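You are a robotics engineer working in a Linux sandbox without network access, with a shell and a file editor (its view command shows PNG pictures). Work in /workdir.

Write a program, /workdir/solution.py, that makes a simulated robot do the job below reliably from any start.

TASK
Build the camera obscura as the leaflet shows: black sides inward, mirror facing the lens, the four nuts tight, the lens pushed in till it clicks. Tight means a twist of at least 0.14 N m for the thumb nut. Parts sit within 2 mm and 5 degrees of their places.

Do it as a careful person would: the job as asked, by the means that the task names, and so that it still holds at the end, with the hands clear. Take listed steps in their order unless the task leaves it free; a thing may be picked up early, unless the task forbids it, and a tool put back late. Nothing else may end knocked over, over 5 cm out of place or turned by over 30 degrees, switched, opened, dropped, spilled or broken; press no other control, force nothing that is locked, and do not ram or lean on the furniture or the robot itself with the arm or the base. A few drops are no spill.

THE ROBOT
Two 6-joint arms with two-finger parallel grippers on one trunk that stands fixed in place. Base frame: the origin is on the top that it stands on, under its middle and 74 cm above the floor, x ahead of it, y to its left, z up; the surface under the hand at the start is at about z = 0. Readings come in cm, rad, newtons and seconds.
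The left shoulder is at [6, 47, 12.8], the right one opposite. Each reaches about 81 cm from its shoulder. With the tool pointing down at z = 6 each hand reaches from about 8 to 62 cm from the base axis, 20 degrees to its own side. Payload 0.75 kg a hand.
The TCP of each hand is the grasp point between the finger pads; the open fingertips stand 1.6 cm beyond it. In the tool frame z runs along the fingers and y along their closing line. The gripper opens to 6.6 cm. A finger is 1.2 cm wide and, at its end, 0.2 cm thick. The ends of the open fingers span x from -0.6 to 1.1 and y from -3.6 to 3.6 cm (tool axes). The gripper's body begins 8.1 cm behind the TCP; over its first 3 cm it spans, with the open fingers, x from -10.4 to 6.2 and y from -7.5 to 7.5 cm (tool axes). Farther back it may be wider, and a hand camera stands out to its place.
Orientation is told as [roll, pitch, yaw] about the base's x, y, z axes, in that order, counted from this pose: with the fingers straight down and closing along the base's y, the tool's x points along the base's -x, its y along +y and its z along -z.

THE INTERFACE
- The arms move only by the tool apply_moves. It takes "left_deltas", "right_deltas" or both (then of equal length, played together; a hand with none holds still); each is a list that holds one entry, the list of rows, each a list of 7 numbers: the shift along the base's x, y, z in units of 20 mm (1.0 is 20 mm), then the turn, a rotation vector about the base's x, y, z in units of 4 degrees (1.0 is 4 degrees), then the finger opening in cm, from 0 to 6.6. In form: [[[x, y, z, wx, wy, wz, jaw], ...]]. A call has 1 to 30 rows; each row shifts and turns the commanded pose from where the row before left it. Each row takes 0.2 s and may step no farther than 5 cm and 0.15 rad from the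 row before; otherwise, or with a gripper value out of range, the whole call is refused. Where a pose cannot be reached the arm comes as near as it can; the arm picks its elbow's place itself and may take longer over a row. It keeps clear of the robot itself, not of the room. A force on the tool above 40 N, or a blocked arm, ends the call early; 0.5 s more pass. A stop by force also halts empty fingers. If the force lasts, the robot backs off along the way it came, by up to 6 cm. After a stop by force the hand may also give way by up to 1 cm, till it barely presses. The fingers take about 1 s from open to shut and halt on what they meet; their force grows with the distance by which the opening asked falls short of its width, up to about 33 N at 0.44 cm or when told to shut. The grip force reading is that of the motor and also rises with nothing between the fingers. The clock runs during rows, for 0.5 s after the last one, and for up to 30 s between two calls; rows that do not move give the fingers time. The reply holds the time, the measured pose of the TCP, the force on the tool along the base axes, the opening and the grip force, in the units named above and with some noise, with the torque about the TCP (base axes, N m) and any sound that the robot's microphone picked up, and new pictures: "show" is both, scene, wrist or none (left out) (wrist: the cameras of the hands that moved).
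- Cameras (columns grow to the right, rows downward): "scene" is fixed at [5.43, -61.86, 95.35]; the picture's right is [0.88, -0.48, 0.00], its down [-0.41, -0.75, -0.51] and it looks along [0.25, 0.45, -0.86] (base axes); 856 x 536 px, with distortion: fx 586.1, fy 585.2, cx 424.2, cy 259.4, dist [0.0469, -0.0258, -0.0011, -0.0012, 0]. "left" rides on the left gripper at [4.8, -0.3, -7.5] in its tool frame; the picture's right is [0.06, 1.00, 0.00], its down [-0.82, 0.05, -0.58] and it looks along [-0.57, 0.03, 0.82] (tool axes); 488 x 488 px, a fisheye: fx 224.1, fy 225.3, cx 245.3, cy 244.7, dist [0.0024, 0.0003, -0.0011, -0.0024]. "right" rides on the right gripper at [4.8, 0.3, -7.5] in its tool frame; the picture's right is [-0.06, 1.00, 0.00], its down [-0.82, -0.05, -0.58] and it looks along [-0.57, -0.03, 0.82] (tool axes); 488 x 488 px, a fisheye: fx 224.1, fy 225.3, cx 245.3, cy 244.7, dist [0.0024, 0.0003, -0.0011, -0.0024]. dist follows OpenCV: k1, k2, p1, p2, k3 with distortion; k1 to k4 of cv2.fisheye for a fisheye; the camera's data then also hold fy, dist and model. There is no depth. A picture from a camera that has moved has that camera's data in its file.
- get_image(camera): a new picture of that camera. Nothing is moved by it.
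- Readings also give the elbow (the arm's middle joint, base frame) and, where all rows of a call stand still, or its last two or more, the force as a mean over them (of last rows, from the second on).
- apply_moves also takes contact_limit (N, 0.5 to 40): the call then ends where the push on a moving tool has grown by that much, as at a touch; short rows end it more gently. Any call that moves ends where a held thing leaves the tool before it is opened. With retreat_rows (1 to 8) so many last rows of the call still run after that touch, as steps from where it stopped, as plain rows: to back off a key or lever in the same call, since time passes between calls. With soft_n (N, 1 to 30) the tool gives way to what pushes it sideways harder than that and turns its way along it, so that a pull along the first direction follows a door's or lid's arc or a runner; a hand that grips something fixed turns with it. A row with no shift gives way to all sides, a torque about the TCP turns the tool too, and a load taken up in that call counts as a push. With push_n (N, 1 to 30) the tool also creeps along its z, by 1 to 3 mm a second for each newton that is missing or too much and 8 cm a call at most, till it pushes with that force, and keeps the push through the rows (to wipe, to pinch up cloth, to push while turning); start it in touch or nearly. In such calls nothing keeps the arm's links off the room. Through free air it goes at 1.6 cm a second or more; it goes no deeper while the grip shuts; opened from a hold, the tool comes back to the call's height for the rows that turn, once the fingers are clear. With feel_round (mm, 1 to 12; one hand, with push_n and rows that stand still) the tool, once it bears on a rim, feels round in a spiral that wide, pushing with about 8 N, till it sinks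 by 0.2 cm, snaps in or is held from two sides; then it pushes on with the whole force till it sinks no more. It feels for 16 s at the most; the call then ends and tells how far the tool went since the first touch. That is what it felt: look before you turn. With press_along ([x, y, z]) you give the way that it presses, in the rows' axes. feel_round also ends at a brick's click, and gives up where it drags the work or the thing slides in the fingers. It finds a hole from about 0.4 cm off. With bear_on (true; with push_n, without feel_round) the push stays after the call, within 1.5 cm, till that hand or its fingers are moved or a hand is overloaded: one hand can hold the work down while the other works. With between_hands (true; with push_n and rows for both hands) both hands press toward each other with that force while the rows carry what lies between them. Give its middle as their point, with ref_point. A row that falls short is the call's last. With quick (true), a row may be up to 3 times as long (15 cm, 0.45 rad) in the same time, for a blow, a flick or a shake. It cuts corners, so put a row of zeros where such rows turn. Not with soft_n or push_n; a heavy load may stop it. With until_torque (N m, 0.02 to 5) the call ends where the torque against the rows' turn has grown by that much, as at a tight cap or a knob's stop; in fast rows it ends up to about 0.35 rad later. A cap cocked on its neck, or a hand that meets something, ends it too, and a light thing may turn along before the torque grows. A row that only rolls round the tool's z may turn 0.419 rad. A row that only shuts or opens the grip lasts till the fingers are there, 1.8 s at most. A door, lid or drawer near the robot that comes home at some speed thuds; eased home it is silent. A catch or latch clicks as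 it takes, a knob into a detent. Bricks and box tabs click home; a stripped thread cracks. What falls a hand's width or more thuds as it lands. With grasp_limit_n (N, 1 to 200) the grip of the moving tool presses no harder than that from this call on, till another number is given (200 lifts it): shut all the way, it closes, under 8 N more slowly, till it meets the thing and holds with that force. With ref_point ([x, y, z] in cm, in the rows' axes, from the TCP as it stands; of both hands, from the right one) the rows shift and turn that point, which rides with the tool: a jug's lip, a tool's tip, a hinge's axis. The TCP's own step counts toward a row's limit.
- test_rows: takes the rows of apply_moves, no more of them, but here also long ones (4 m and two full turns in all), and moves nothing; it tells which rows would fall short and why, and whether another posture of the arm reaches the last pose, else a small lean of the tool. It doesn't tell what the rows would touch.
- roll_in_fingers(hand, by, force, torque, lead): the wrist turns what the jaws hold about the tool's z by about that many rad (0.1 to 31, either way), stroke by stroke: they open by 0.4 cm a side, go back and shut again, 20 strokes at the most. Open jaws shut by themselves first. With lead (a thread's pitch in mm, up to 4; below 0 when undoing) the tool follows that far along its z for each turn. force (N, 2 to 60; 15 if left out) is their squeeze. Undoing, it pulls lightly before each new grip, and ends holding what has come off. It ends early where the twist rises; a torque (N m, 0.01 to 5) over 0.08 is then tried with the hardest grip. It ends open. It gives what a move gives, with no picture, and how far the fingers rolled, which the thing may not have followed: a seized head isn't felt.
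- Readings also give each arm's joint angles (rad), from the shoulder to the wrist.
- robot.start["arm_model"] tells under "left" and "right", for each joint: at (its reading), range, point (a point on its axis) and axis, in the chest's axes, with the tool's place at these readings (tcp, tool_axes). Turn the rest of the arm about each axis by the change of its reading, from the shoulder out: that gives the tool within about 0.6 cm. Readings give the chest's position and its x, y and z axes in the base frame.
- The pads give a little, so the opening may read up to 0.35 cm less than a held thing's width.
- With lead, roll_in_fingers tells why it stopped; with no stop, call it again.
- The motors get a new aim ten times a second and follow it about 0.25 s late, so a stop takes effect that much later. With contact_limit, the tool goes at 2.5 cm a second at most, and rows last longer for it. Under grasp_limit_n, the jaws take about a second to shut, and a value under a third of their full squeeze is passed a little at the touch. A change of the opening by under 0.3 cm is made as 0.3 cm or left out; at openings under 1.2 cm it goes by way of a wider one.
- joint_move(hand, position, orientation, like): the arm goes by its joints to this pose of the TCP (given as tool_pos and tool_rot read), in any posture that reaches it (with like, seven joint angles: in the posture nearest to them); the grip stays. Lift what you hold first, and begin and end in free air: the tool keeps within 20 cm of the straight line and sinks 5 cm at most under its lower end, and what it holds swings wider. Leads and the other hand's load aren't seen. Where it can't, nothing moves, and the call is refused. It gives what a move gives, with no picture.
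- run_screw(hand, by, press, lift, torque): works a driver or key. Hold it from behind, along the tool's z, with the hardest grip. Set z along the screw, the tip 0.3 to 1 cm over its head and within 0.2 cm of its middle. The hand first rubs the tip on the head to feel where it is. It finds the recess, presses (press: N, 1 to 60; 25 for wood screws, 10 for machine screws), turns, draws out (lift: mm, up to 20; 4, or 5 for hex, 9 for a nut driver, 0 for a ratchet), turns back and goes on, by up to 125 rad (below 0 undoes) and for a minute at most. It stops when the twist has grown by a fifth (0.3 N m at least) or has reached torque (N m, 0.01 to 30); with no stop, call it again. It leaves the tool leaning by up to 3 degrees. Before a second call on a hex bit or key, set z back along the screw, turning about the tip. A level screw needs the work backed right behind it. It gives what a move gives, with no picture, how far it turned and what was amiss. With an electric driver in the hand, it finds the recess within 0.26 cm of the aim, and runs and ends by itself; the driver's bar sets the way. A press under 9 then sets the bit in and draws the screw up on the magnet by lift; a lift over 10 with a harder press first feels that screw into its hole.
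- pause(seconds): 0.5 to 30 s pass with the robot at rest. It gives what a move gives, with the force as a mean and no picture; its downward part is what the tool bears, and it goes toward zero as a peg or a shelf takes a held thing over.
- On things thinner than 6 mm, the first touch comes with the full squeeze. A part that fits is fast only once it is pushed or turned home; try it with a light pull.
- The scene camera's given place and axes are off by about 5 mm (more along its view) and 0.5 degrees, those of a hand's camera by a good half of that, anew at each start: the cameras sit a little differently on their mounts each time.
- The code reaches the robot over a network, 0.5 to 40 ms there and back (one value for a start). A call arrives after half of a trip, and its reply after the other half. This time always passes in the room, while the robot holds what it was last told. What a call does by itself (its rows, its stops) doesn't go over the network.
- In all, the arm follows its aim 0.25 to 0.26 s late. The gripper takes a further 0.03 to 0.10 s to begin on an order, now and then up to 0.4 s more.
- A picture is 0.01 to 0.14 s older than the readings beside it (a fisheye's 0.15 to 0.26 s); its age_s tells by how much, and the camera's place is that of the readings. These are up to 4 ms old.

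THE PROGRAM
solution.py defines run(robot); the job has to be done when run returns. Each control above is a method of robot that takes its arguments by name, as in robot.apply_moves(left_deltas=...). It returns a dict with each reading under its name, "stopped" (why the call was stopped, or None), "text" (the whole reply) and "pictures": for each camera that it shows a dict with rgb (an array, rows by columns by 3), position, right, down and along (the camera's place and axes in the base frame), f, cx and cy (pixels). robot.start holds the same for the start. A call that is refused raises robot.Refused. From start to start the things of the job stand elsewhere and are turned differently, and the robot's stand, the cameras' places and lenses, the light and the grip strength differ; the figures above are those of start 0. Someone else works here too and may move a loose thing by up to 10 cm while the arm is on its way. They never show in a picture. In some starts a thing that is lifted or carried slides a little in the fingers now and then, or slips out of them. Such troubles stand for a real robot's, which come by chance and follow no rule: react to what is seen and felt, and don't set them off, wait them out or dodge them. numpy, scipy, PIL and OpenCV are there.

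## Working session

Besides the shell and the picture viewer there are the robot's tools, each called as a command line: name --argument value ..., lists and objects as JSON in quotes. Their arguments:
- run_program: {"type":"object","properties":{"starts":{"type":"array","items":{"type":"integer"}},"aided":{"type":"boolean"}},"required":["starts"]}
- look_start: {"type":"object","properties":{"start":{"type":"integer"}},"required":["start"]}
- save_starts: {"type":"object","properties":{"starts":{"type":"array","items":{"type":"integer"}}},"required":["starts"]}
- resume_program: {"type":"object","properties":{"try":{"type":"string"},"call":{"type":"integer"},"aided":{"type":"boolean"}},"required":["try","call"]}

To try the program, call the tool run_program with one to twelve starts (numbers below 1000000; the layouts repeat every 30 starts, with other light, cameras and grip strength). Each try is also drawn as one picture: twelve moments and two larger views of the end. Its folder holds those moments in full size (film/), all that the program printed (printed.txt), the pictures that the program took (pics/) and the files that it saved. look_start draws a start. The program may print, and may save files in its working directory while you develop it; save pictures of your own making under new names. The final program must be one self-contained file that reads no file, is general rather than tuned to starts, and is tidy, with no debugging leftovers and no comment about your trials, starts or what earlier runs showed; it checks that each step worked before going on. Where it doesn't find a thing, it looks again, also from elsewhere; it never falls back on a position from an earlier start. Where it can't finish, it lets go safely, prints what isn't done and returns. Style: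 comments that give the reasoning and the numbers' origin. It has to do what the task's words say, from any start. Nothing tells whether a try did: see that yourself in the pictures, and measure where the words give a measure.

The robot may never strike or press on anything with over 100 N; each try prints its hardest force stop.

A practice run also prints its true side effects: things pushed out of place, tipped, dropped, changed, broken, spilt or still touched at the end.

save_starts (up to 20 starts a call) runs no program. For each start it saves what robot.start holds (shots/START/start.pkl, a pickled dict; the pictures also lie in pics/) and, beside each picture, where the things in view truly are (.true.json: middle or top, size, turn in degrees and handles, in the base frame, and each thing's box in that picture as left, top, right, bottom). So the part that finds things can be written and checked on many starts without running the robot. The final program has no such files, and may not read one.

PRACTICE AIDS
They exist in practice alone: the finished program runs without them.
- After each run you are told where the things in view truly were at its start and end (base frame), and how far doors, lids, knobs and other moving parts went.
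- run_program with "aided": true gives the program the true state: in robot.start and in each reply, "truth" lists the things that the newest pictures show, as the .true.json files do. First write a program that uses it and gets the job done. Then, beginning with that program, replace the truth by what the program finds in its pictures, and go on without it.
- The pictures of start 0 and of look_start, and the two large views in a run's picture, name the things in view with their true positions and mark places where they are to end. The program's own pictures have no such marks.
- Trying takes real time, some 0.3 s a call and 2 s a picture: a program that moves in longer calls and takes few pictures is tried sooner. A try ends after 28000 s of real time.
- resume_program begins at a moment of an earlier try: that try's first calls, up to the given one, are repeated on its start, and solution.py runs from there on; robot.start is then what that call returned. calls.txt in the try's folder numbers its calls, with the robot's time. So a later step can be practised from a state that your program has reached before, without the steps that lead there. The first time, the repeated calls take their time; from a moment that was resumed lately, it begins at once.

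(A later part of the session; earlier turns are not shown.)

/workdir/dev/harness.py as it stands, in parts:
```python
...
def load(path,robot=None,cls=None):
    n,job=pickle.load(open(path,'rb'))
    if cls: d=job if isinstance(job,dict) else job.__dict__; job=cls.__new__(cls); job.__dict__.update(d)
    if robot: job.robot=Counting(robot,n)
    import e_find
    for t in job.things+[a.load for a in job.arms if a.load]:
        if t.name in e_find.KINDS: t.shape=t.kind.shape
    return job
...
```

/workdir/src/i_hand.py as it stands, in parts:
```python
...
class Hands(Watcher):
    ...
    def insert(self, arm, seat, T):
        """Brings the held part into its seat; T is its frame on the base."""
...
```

```bash
cd /workdir; ls runs | tail -12; cat dev/harness.py; cat solution.py; cat dev/stub_main.py; for r in runs/057_*; do echo == $r; grep -E "roll|strokes|slip" $r/log.txt | cut -c1-170 | tail -14; done
```

```text
053_start24
053_start6
054_start11
054_start18
054_start24
055_start24
056_start11
056_start18
056_start24
057_start11
057_start18
057_start24
"""Development only: runs the steps, counts calls, pickles the state after each step."""
import sys,os,time,pickle,traceback,glob
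sys.path.insert(0,'/workdir/src'); sys.setrecursionlimit(10000)
import numpy as np
np.set_printoptions(precision=2,suppress=True,linewidth=200)
class Counting:
    def __init__(s,robot,n=0): s.r=robot; s.n=n; s.start=robot.start; s.Refused=robot.Refused; s.log=[]
    def __getattr__(s,k):
        f=getattr(s.r,k)
        def g(**a):
            r=f(**a); s.n+=1
            return r
        return g
def save(job,name):
    r=job.robot; d=dict(job.__dict__,robot=None,views=None,judged=None)
    pickle.dump((r.n,d),open(f'{name}.pkl','wb'))
    print(f'[{name}] call {r.n} t={job.reply["clock"]:.0f} cpu={time.process_time():.0f}',flush=True)
def load(path,robot=None,cls=None):
    n,job=pickle.load(open(path,'rb'))
    if cls: d=job if isinstance(job,dict) else job.__dict__; job=cls.__new__(cls); job.__dict__.update(d)
    if robot: job.robot=Counting(robot,n)
    import e_find
    for t in job.things+[a.load for a in job.arms if a.load]:
        if t.name in e_find.KINDS: t.shape=t.kind.shape
    return job
def start_no(): return int(os.getcwd().split('start')[-1].split('_')[0])
import copyreg,e_find
def _kind(name,n=0): return ([e_find.KINDS[name]]+e_find.TIPPED[name])[n]
copyreg.pickle(e_find.Kind,lambda k:(_kind,(k.name,([e_find.KINDS[k.name]]+e_find.TIPPED[k.name]).index(k))))
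def _shape(name):
    import c_shapes; return getattr(c_shapes,name)
_NAMES={id(v):k for k,v in vars(e_find).items() if isinstance(v,e_find.Shape)}
copyreg.pickle(e_find.Shape,lambda s:(_shape,(_NAMES[id(s)],)) if id(s) in _NAMES else (e_find.Shape,tuple(s.solids)))
class Debug:
    """mixed into the job while developing"""
    def record(s,tag,views,**more):
        d=dict(s.__dict__,robot=None,views=None,judged=None,reply=dict(s.reply,pictures=None))
        pickle.dump((d,views,more),open(f'rec_{s.robot.n:04d}_{tag}.pkl','wb'))
    def truth(s,name,near):
        t=s.reply.get('truth') or []
        t=t['things'] if isinstance(t,dict) else t
        c=[x for x in t if name.split()[-1] in x['name']]
        return min(c,key=lambda x:np.linalg.norm(np.array(x['centre'])-near)) if c else None
    def check(s,part,T,size,off):
        t=s.truth(part.name,part.middle); b=s.truth('base',s.base.middle); tz='?'
        if t: tz='%.1f t%s'%(t['centre'][2]-(T[2,3]+part.shape.middle[2]),t['tilt'])
        say(' ?%.2f'%size,(off[:3]*10).round().astype(int),(off[3:]*57.3).round().astype(int),tz)
    def keep(s,name): save(s,name)
    def say(s,*a): say(*a,'#%d'%s.robot.n)
    def tell(s,tag,arm,tool=None,point=None):
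        from a_geo import offset,DEG,at,inv,frame
        r=s.reply; m=''
        if tool is not None:
            p=arm.hold[:3,3] if arm.load else (0,0,1)
            B=s.base.T[:3,:3] if arm.load else np.eye(3)
            m='off mm %s deg %s'%(np.round((at(arm.pose(),p)-at(tool,p))@B*10,1),np.round(offset(tool,arm.pose())[3:]@B/DEG,1))
        print(f'   {s.robot.n:3d} {tag} {m} Fz {r[arm.name+"_wrist_force"][2]} gap {arm.gap}',flush=True)
    def show(s,tag,views,things,six=None):
        import dv,u,cv2
        from a_geo import DEG
        print(f'   {s.robot.n:3d} {tag}','' if six is None else 'mm %s deg %s'%(np.round(six[:3]*10,1),np.round(six[3:]/DEG,1)),flush=True)
        for view in views:
            others=[t for t in s.things+[a.load for a in s.arms] if t and t not in things]
            im=dv.overlay(view,things,others,size=390); cv2.putText(im,f'{s.robot.n} {tag}',(3,14),0,.5,(255,0,255),1)
            k=len(glob.glob('dbg_*.png')); u.save(f'dbg_{k:03d}_{s.robot.n}.png',im)

def quiet(f):
    """prints go to log.txt; only say() reaches the tool's reply"""
    def run(robot):
        import cv2; cv2.setNumThreads(1)
        out=sys.stdout; sys.stdout=open('log.txt','w',buffering=1)
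        try: f(robot)
        except Exception as e:
            print(traceback.format_exc()); print(traceback.format_exc()[-200:],file=out)
            tb=e.__traceback__; job=None
            while tb:
                x=tb.tb_frame.f_locals.get('self'); job=x if hasattr(x,'arms') else job; tb=tb.tb_next
            if job: save(job,'fail')
        finally:
            sys.stdout=out
            print('\n'.join(SAID)[-600:])
    return run
SAID=[]
def say(*a): t=' '.join(map(str,a)); SAID.append(t); print(t)

def load_rec(path,robot=None,cls=None):
    """job, views from a record"""
    path=glob.glob('/workdir/runs/'+path)[0]
    d,views,more=pickle.load(open(path,'rb'))
    job=cls.__new__(cls); job.__dict__.update(d); job.more=more
    n=int(path.split('rec_')[-1].split('_')[0])
    if robot: job.robot=Counting(robot,n)
    else: job.robot=type('R',(),dict(n=n))()
    return job,views
def seat_of(job,arm):
    from h_plan import STEPS; from a_geo import norm,offset
    T=arm.pose()@arm.hold
    return min(((s,F) for st in STEPS for s in st if s.name==arm.load.name for F in s.frames),key=lambda p:norm(offset(job.base.T@p[1],T)*[1,1,0,3,3,3]))
import os; os.environ['OPENBLAS_NUM_THREADS']='1'
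import sys; sys.path.insert(0,'/workdir/dev')
from harness import *
from j_job import *
class J(Job,Debug): pass
def ident(j):
    arm=j.left; j.park(j.right); arm.jaw=0; best=None
    for x in range(10,40,3):
        for y in range(10,40,3):
            q=arm.angles(flat(x,y,-1.0,1.9)@DOWN@about(1,.3))
            if strain(q)<.1:
                r=clearance(hand_parts(arm.pose(q),1),j.things+j.fixed,10)
                if best is None or r>best[0]: best=(r,q)
    q=best[1]; j.travel(arm,raised(q,3)); j.follow({arm:np.array([q])}); rows=[]
    base=q+droop(q)+np.array([0,.045,.012,0,0,0]); j.send({arm:np.linspace(arm.aim,base,8)[1:]},3)
    for i,s in enumerate([.03,.012,.012,.08,.03,.06]):
        for sg in (1,-1,0):
            j.send({arm:[base+sg*s*np.eye(6)[i]]},2); r=j.reply
            rows.append((arm.aim.copy(),arm.q.copy(),r['left_wrist_force'],r['left_wrist_torque']))
    pickle.dump(rows,open('ident.pkl','wb'))
    j.send({arm:np.linspace(arm.aim,raised(q,4),6)[1:]}); j.park(arm)
@quiet
def run(robot):
    j=J(Counting(robot)); j.seek(j.find_base(),calibrate=True); j.built=[j.base]; j.keep('survey')
    n=start_no(); Screwing.SQUEEZE,Screwing.OFF={24:(4,0),18:(2.5,0),11:(7,0)}[n]
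    seats=list(STEPS[6])
    for _ in range(2): seats.remove(j.fill(seats))
import os; os.environ['OPENBLAS_NUM_THREADS']='1'
import sys; sys.path.insert(0,'/workdir/dev')
from harness import *
from j_job import *
class J(Job,Debug): pass
@quiet
def run(robot):
    J(Counting(robot)).build()
== runs/057_start11
   roll 2.85 q5 2.825 h -0.06 off [ 1.82 -0.5 ] T [0.18, 0.1, 0.03] gap 2.01 grip 6.0 z (10.8, -159.0, 0) clock 378.1  []
   roll -2.80 q5 -2.789 h -0.61 off [ 0.68 -0.81] T [-0.03, 0.08, 0.01] gap 3.21 grip 0.1 z (10.8, -159.0, 0) clock 382.6  []
   roll 2.85 q5 2.830 h -0.06 off [ 1.65 -0.43] T [0.25, 0.07, 0.04] gap 1.99 grip 6.3 z (10.8, -159.0, 0) clock 389.4  []
   roll -2.80 q5 -2.783 h -0.62 off [ 0.17 -1.06] T [-0.1, -0.01, -0.01] gap 3.19 grip 0.0 z (10.8, -159.0, 0) clock 393.8  []
   roll 2.85 q5 2.833 h -0.27 off [ 3.37 -2.68] T [0.13, 0.03, 0.09] gap 2.01 grip 5.4 z (10.8, -159.0, 0) clock 400.3  []
   roll -2.80 q5 -2.781 h -0.60 off [ 0.38 -2.47] T [0.12, 0.14, 0.01] gap 3.19 grip 0.1 z (10.8, -159.0, 0) clock 404.8  []
   roll 2.85 q5 1.623 h 0.85 off [14.82  4.85] T [-0.21, -0.21, 0.02] gap 0.00 grip 2.8 z (10.8, -160.0, 0) clock 412.2 stopped in row 12 (left hand): the held thing left
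   roll -2.80 q5 -2.776 h 0.71 off [10.69  3.27] T [0.18, 0.18, -0.02] gap 3.19 grip 0.1 z (10.8, -173.0, 0) clock 416.4  []
   roll 2.85 q5 2.836 h -0.53 off [ 1.63 -1.29] T [0.19, 0.05, 0.0] gap 0.00 grip 4.9 z (10.8, -173.0, 0) clock 426.2  []
   roll 0.00 q5 0.018 h 0.97 off [-0.7   2.51] T [-0.13, -0.17, -0.01] gap 3.19 grip 0.0 z (10.8, -173.0, 0) clock 429.5  []
   roll 1.50 q5 1.509 h 0.86 off [-0.15  0.59] T [-0.17, -0.07, 0.03] gap 0.00 grip 19.5 z (10.8, -173.0, 0) clock 441.0  []
   roll 0.00 q5 -0.000 h 0.03 off [0.34 1.17] T [-0.06, -0.01, 0.02] gap 3.19 grip 0.1 z (10.8, -173.0, 0) clock 444.0  []
    if not self.roll(1.5, .05, until_torque=.2, show="scene"):
  File "/workdir/src/i_hand.py", line 241, in roll
== runs/057_start18
   roll -2.80 q5 -2.797 h -0.48 off [ 0.62 -2.59] T [0.14, 0.15, 0.03] gap 3.15 grip 0.1 z (10.8, 165.0, 0) clock 411.0  []
   roll 2.85 q5 2.837 h -0.05 off [ 3.59 -1.8 ] T [0.18, 0.03, 0.04] gap 2.05 grip 2.5 z (10.8, 166.0, 0) clock 418.6  []
   roll 0.00 q5 0.019 h 1.06 off [-1.47  5.  ] T [0.1, -0.01, 0.01] gap 3.25 grip 0.1 z (10.8, 166.0, 0) clock 421.7  []
   roll 1.50 q5 1.255 h 0.67 off [3.95 5.67] T [-0.18, -0.09, 0.0] gap 0.00 grip 22.4 z (10.8, 162.0, 0) clock 435.2 stopped in row 25 (left hand): the held thing left th
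strokes 0 [-0.18, -0.09, 0.0] h 0.67 #223
   roll 0.00 q5 -0.005 h 1.10 off [-2.05 10.89] T [-0.06, 0.11, -0.16] gap 3.19 grip 0.4 z (10.9, 162.0, 1) clock 437.6  []
   roll 0.02 q5 0.003 h 0.39 off [-2.32  2.29] T [-0.08, -0.17, 0.17] gap 1.96 grip 33.0 z (10.8, 162.0, 0) clock 443.3  []
   roll 0.04 q5 0.029 h 0.39 off [-2.35  2.32] T [-0.1, -0.19, 0.14] gap 1.96 grip 33.1 z (10.8, 162.0, 0) clock 444.2  []
   roll 0.07 q5 0.051 h 0.39 off [-2.39  2.35] T [-0.08, -0.15, 0.16] gap 1.96 grip 33.1 z (10.8, 162.0, 0) clock 445.2  []
   roll 0.09 q5 0.078 h 0.39 off [-2.42  2.4 ] T [-0.1, -0.16, 0.11] gap 1.96 grip 33.2 z (10.8, 162.0, 0) clock 446.1  []
   roll 0.12 q5 0.105 h 0.41 off [-2.47  2.42] T [-0.09, -0.16, 0.11] gap 1.94 grip 33.0 z (10.8, 162.0, 0) clock 447.1  []
   roll 0.14 q5 0.139 h 0.40 off [-2.8   2.11] T [-0.18, -0.08, -0.01] gap 1.94 grip 32.7 z (10.8, 162.0, 0) clock 448.0  []
   roll 0.17 q5 0.162 h 0.42 off [-3.28  1.84] T [0.28, -0.06, 0.12] gap 1.94 grip 33.4 z (10.8, 162.0, 0) clock 448.9  []
slip 0.12 0.005 #238
== runs/057_start24
   roll -2.80 q5 -2.787 h -0.05 off [1.35 2.71] T [-0.05, -0.04, 0.03] gap 3.22 grip 0.0 z (10.8, -115.0, 0) clock 472.6  []
   roll 2.85 q5 2.822 h 0.20 off [-1.58  2.91] T [-0.21, 0.08, 0.0] gap 2.03 grip 3.0 z (10.8, -115.0, 0) clock 479.2  []
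   roll 0.00 q5 0.026 h 0.55 off [-0.78 -4.41] T [0.01, 0.07, -0.03] gap 3.22 grip 0.0 z (10.8, -115.0, 0) clock 482.3  []
   roll 1.50 q5 0.468 h 0.09 off [-2.09 -2.17] T [0.17, -0.03, -0.15] gap 1.96 grip 31.1 z (10.8, -125.0, 0) clock 491.0 stopped in row 11 (right hand): the torque grew b
strokes 0 [0.17, -0.03, -0.15] h 0.09 #232
   roll 0.00 q5 -0.032 h 0.10 off [-2.09 -2.51] T [0.18, -0.09, 0.02] gap 3.15 grip 0.0 z (10.8, -125.0, 0) clock 492.8  []
   roll -0.01 q5 -0.016 h 0.24 off [-0.41 -1.96] T [0.17, -0.05, 0.13] gap 1.93 grip 31.1 z (10.8, -125.0, 0) clock 498.4  []
   roll 0.02 q5 0.005 h 0.24 off [-0.39 -2.18] T [0.25, -0.08, 0.15] gap 1.93 grip 30.9 z (10.8, -125.0, 0) clock 499.3  []
   roll 0.04 q5 0.028 h 0.25 off [-0.41 -2.27] T [0.21, 0.01, 0.19] gap 1.93 grip 30.9 z (10.8, -125.0, 0) clock 500.3  []
   roll 0.07 q5 0.050 h 0.26 off [-0.59 -2.47] T [0.24, -0.05, 0.22] gap 1.93 grip 31.2 z (10.8, -125.0, 0) clock 501.2  []
   roll 0.09 q5 0.087 h 0.25 off [-1.17 -2.56] T [-0.12, 0.06, 0.22] gap 1.93 grip 30.8 z (10.8, -125.0, 0) clock 502.1  []
   roll 0.12 q5 0.115 h 0.25 off [-1.58 -2.55] T [0.11, -0.03, 0.23] gap 1.93 grip 31.2 z (10.8, -125.0, 0) clock 503.1  []
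   roll 0.14 q5 0.148 h 0.24 off [-1.76 -2.64] T [0.18, 0.03, 0.08] gap 1.89 grip 30.8 z (10.8, -125.0, 0) clock 504.0  []
slip 0.08 -0.007 #247
```

```bash
cd /workdir; grep -E "roll|strokes|slip|nut in|nut 0" runs/057_start24/log.txt | cut -c1-150 | head -60; python - <<'E'
import pickle,glob,sys
sys.path.insert(0,'dev'); from harness import *
E
grep -E "torque grew" runs/057_start*/log.txt | cut -c1-260
```

```text
    32 nut 0.52 mm [0.4 0.7 0.4] deg [-0.  0.  0.]
    34 nut 0.45 mm [-0.  -0.5  0.6] deg [-0.   0.   0.4]
    34 nut 0.49 0.49 mm [-0.4  0.2  0.7] deg [-0.   0.  -0.1]
    40 nut 0.46 mm [-0.  -0.2  1.3] deg [-0.  0. -0.]
   roll 2.85 q5 2.827 h 0.66 off [ 0.65 -0.28] T [-0.31, 0.19, 0.05] gap 1.93 grip 31.0 z (11.2, -45.0, 0) clock 209.4  []
   roll -2.80 q5 -2.791 h 0.41 off [1.34 0.37] T [-0.15, 0.04, 0.01] gap 3.25 grip 0.1 z (11.2, -45.0, 0) clock 217.1  []
    59 nut 0.62 mm [-1.7 -3.7  0.4] deg [-0.  0.  0.]
   nut in tool [-0.16 -0.15  1.37] [0.07 0.04] tips 0.26
   roll 2.85 q5 2.820 h 0.34 off [-0.26  4.32] T [-0.22, 0.11, -0.03] gap 2.03 grip 5.9 z (11.1, 0.0, 0) clock 224.6  []
   roll -2.80 q5 -2.784 h -0.11 off [1.94 1.69] T [-0.19, 0.02, 0.05] gap 3.22 grip 0.0 z (11.1, 0.0, 0) clock 229.0  []
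    66 nut 0.66 mm [-0.2 -0.6  0.5] deg [-0.  0.  0.]
   nut in tool [-0.19 -0.12  1.44] [0.07 0.04] tips 0.28
   roll 2.85 q5 2.825 h 0.42 off [0.28 3.77] T [-0.18, 0.11, 0.03] gap 2.03 grip 2.8 z (11.1, 76.0, 0) clock 237.7  []
   roll -2.80 q5 -2.783 h 0.32 off [3.64 3.2 ] T [-0.21, 0.01, 0.04] gap 3.22 grip 0.1 z (11.1, 76.0, 0) clock 242.1  []
    75 nut 0.69 mm [-0.1 -0.4  0.4] deg [-0.  0. -0.]
   nut in tool [-0.04  0.03  1.38] [0.07 0.04] tips 0.15
   roll 2.85 q5 2.822 h 0.10 off [-0.17  3.88] T [-0.19, 0.15, -0.02] gap 2.03 grip 3.0 z (11.0, 144.0, 0) clock 250.7  []
   roll -2.80 q5 -2.795 h 0.06 off [3.21 4.19] T [-0.18, 0.03, 0.03] gap 3.22 grip 0.1 z (11.0, 144.0, 0) clock 255.2  []
    84 nut 0.62 mm [0.3 0.1 0.4] deg [-0.  0.  0.]
   nut in tool [-0.13 -0.03  1.61] [0.07 0.04] tips 0.31
   roll 2.85 q5 2.821 h 0.27 off [0.2  6.19] T [-0.14, 0.1, 0.04] gap 1.99 grip 3.8 z (10.9, -165.0, 0) clock 261.7  []
   roll -2.80 q5 -2.783 h 0.13 off [2.27 4.22] T [-0.16, 0.14, -0.01] gap 3.18 grip 0.0 z (10.9, -165.0, 0) clock 266.1  []
    90 nut 0.68 mm [0.2 0.4 0.5] deg [-0.  0.  0.]
   nut in tool [-0.07 -0.04  1.63] [0.07 0.04] tips 0.27
   roll 2.85 q5 2.833 h 0.39 off [-0.22  5.2 ] T [-0.19, 0.08, 0.03] gap 1.96 grip 2.7 z (10.9, -91.0, 0) clock 273.2  []
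   roll -2.80 q5 -2.788 h 0.27 off [2.77 2.93] T [-0.17, 0.05, 0.04] gap 3.15 grip 0.1 z (10.9, -91.0, 0) clock 277.7  []
    96 nut 0.58 mm [-0.4 -0.4  0.4] deg [-0.  0.  0.]
   nut in tool [0.01 0.02 1.66] [0.07 0.04] tips 0.23
   roll 2.85 q5 2.840 h 0.17 off [-0.49  2.16] T [-0.16, 0.12, 0.0] gap 2.03 grip 2.6 z (10.8, -40.0, 0) clock 285.4  []
   roll -2.80 q5 -2.794 h 0.16 off [1.42 0.91] T [-0.18, 0.02, -0.01] gap 3.25 grip 0.0 z (10.8, -40.0, 0) clock 289.8  []
   103 nut 0.65 mm [-0.9 -2.5  0.4] deg [-0.  0.  0.]
   nut in tool [-0.08  0.    1.84] [0.07 0.04] tips 0.36
   roll 2.85 q5 2.840 h 0.49 off [1.1  5.33] T [-0.15, 0.12, 0.02] gap 2.06 grip 2.4 z (10.8, -78.0, 0) clock 297.6  []
   roll -2.80 q5 -2.788 h 0.35 off [1.85 3.77] T [-0.2, 0.03, 0.02] gap 3.25 grip 0.0 z (10.8, -78.0, 0) clock 302.1  []
   110 nut 0.59 mm [ 1.  -0.5  0.3] deg [-0.  0.  0.]
   nut in tool [0.04 0.14 1.86] [0.07 0.04] tips 0.30
   roll 2.85 q5 2.827 h 0.26 off [-0.45  5.86] T [-0.16, 0.09, 0.02] gap 2.03 grip 3.2 z (10.8, -79.0, 0) clock 311.4  []
   roll 0.00 q5 0.022 h 0.75 off [-3.78 -4.16] T [0.18, -0.01, 0.0] gap 3.22 grip 0.1 z (10.8, -79.0, 0) clock 314.4  []
   119 nut 0.36 0.36 mm [-0.  -0.   0.1] deg [-0. -0. -0.]
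   119 nut 0.36 mm [-0.8 -0.8  0.2] deg [-0. -0. -0.]
   nut in tool [-0.07 -0.06  1.85] [0.07 0.04] tips 0.28
   roll 1.50 q5 0.578 h 0.39 off [-3.25 -2.1 ] T [0.05, 0.01, -0.09] gap 1.93 grip 31.5 z (10.8, -88.0, 0) clock 324.2 stopped in row 13 (right hand):
strokes 0 [0.05, 0.01, -0.09] h 0.39 #126
   roll 0.00 q5 -0.020 h 0.40 off [-3.13 -3.77] T [0.16, -0.13, 0.02] gap 3.22 grip 0.0 z (10.8, -89.0, 0) clock 326.1  []
   128 nut 0.35 0.34 mm [-0.1 -0.1  0.2] deg [-0.  0. -0.]
   128 nut 0.35 mm [-0.4 -0.6  0.3] deg [-0.  0. -0.]
   nut in tool [-0.1   0.04  1.85] [0.07 0.04] tips 0.32
   roll 0.01 q5 0.011 h 0.42 off [-1.82 -2.88] T [-0.2, 0.2, 0.09] gap 1.93 grip 31.3 z (10.8, -89.0, 0) clock 331.6  []
   roll 0.03 q5 0.022 h 0.42 off [-1.9  -2.93] T [-0.04, -0.14, 0.16] gap 1.93 grip 31.2 z (10.8, -89.0, 0) clock 332.6  []
   roll 0.06 q5 0.051 h 0.42 off [-2.01 -2.82] T [0.0, 0.03, 0.15] gap 1.93 grip 30.8 z (10.8, -89.0, 0) clock 333.6  []
   roll 0.08 q5 0.075 h 0.42 off [-2.05 -2.8 ] T [0.01, 0.0, 0.22] gap 1.93 grip 31.6 z (10.8, -89.0, 0) clock 334.5  []
   roll 0.11 q5 0.102 h 0.42 off [-2.2  -2.75] T [0.02, 0.02, 0.22] gap 1.93 grip 30.6 z (10.8, -89.0, 0) clock 335.4  []
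   roll 0.13 q5 0.128 h 0.42 off [-2.23 -2.72] T [-0.02, 0.08, 0.23] gap 1.93 grip 30.8 z (10.8, -89.0, 0) clock 336.4  []
   roll 0.16 q5 0.149 h 0.42 off [-2.3  -2.67] T [0.15, 0.03, 0.22] gap 1.93 grip 31.3 z (10.8, -89.0, 0) clock 337.3  []
slip 0.22 0.010 #141
   145 nut 0.46 0.50 mm [-1.2 -2.1  3.8] deg [ 0.3 -0.3  0. ]
   148 nut 0.62 mm [-1.1  0.2  0.4] deg [-0.   0.   0.2]
   150 nut 0.51 mm [-0.2  0.1  0.7] deg [-0.   0.  -0.4]
   152 nut 0.40 mm [-0.3 -0.1  0.9] deg [ 0. -0.  0.]
   152 nut 0.46 0.47 mm [-0.2 -0.6  1. ] deg [-0. -0.  0.]
runs/057_start11/log.txt:   roll 1.50 q5 0.231 h 0.49 off [-1.89 -1.89] T [0.03, 0.09, -0.12] gap 1.96 grip 24.9 z (10.8, -160.0, 0) clock 263.6 stopped in row 6 (right hand): the torque grew by the amount asked; the commanded pose is now the measured one []
runs/057_start18/log.txt:   roll 1.50 q5 0.365 h 0.30 off [-2.93  1.54] T [-0.12, -0.21, -0.14] gap 1.94 grip 33.7 z (10.8, 162.0, 0) clock 259.8 stopped in row 9 (left hand): the torque grew by the amount asked; the commanded pose is now the measured one []
runs/057_start24/log.txt:   roll 1.50 q5 0.578 h 0.39 off [-3.25 -2.1 ] T [0.05, 0.01, -0.09] gap 1.93 grip 31.5 z (10.8, -88.0, 0) clock 324.2 stopped in row 13 (right hand): the torque grew by the amount asked; the commanded pose is now the measured one []
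runs/057_start24/log.txt:   roll 1.50 q5 0.468 h 0.09 off [-2.09 -2.17] T [0.17, -0.03, -0.15] gap 1.96 grip 31.1 z (10.8, -125.0, 0) clock 491.0 stopped in row 11 (right hand): the torque grew by the amount asked; the commanded pose is now the measured one []
```

```bash
cd /workdir; grep -rhoiE ".{0,80}(thud|click|heard|sound|microphone).{0,80}" runs/*/log.txt runs/*/printed.txt runs/*/calls.txt 2>/dev/null | sort | uniq -c | sort -rn | head; python - <<'E'
import sys,glob,pickle
sys.path.insert(0,'dev'); from harness import *
seen=set()
for p in glob.glob('runs/05[2-7]*/rec_*')[::7]+glob.glob('runs/03[01]*/*.pkl')+glob.glob('runs/052*/fail.pkl'):
    try:
        d=pickle.load(open(p,'rb'))
        d=[x for x in d if isinstance(x,dict)][0]
        r=d['reply']
    except Exception as e: continue
    for k in r:
        if k not in seen: seen.add(k); print(k, p)
print(r['text'])
E
cat dev/ed.py; ls runs/052_start6 | grep -v dbg_ | grep -v rec_; head -5 runs/052_start6/calls.txt | cut -c1-200
```

```text
      2 roll h 0.62 heard: thud fingers rolled: 1.047 strokes: 1 stopped: the grip shut on nothing #450
      2 heard: thud
      1 roll h 0.65 heard: thud fingers rolled: 1.571 strokes: 2 stopped: the grip shut on nothing #391
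stopped runs/057_start18/rec_0242_seated.pkl
text runs/057_start18/rec_0242_seated.pkl
clock runs/057_start18/rec_0242_seated.pkl
left_tool_pos runs/057_start18/rec_0242_seated.pkl
left_tool_rot runs/057_start18/rec_0242_seated.pkl
left_wrist_force runs/057_start18/rec_0242_seated.pkl
left_mean force runs/057_start18/rec_0242_seated.pkl
left_wrist_torque runs/057_start18/rec_0242_seated.pkl
left_finger_gap runs/057_start18/rec_0242_seated.pkl
left_grip_force runs/057_start18/rec_0242_seated.pkl
left_joint angles runs/057_start18/rec_0242_seated.pkl
left_elbow runs/057_start18/rec_0242_seated.pkl
right_tool_pos runs/057_start18/rec_0242_seated.pkl
right_tool_rot runs/057_start18/rec_0242_seated.pkl
right_wrist_force runs/057_start18/rec_0242_seated.pkl
right_mean force runs/057_start18/rec_0242_seated.pkl
right_wrist_torque runs/057_start18/rec_0242_seated.pkl
right_finger_gap runs/057_start18/rec_0242_seated.pkl
right_grip_force runs/057_start18/rec_0242_seated.pkl
right_joint angles runs/057_start18/rec_0242_seated.pkl
right_elbow runs/057_start18/rec_0242_seated.pkl
left joints allow a turn about the tool's z of runs/057_start18/rec_0242_seated.pkl
right joints allow a turn about the tool's z of runs/057_start18/rec_0242_seated.pkl
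chest position runs/057_start18/rec_0242_seated.pkl
chest axes runs/057_start18/rec_0242_seated.pkl
truth runs/057_start18/rec_0242_seated.pkl
pictures runs/057_start18/rec_0242_seated.pkl
stops so far runs/054_start24/rec_0109_build.pkl
clock: 104.6
left_tool_pos: [49.12, 52.73, 22.14]
left_tool_rot: [0.058, -0.208, 0.061]
left_wrist_force: [9.9, 0.8, 3.7]
left_mean force: [10.48, 0.63, 3.75]
left_wrist_torque: [-0.02, 0.22, 0.07]
left_finger_gap: 6.59
left_grip_force: 0.0
left_joint angles: [-0.11, 0.115, 0.0, 1.466, -0.049, 1.353, -0.038]
left_elbow: [15.31, 47.99, 41.9]
right_tool_pos: [30.74, -47.09, 28.83]
right_tool_rot: [-0.005, -0.009, 0.044]
right_wrist_force: [1.8, -0.9, 1.3]
right_mean force: [2.25, -0.3, 0.54]
right_wrist_torque: [0.01, -0.03, 0.0]
right_finger_gap: 6.59
right_grip_force: 0.1
right_joint angles: [0.002, -0.356, 0.0, 1.731, -0.005, 1.758, -0.044]
right_elbow: [1.11, -47.01, 43.02]
left joints allow a turn about the tool's z of: [2.967, -2.967]
chest position: [-0.01, 0.01, 12.8]
chest axes: [[1.0, 0.0, 0.0], [0.0, 1.0, 0.0], [0.0, 0.0, 1.0]]
"""safe replace: from ed import rep; rep('src/x.py', old, new)"""
def rep(path, old, new, count=1):
    path=path if path.startswith('/') else '/workdir/'+path
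    s=open(path).read()
    assert old and s.count(old)==count, (s.count(old), old[:80])
    open(path,'w').write(s.replace(old,new))
def between(path, first, last, new):
    """replaces from the (unique) text first up to, not including, the next text last"""
    path=path if path.startswith('/') else '/workdir/'+path
    s=open(path).read()
    assert first and s.count(first)==1, (s.count(first), first)
    a=s.index(first); b=s.index(last,a+1) if last else len(s)
    open(path,'w').write(s[:a]+new+s[b:])
calls.txt
film
film.png
log.txt
pics
printed.txt
solution.py
step0.pkl
step1.pkl
step2.pkl
step3.pkl
step4.pkl
step5.pkl
survey.pkl
1 1.4 s apply_moves
2 4.6 s apply_moves
3 8.3 s apply_moves
4 11.1 s apply_moves
5 14.5 s apply_moves
```

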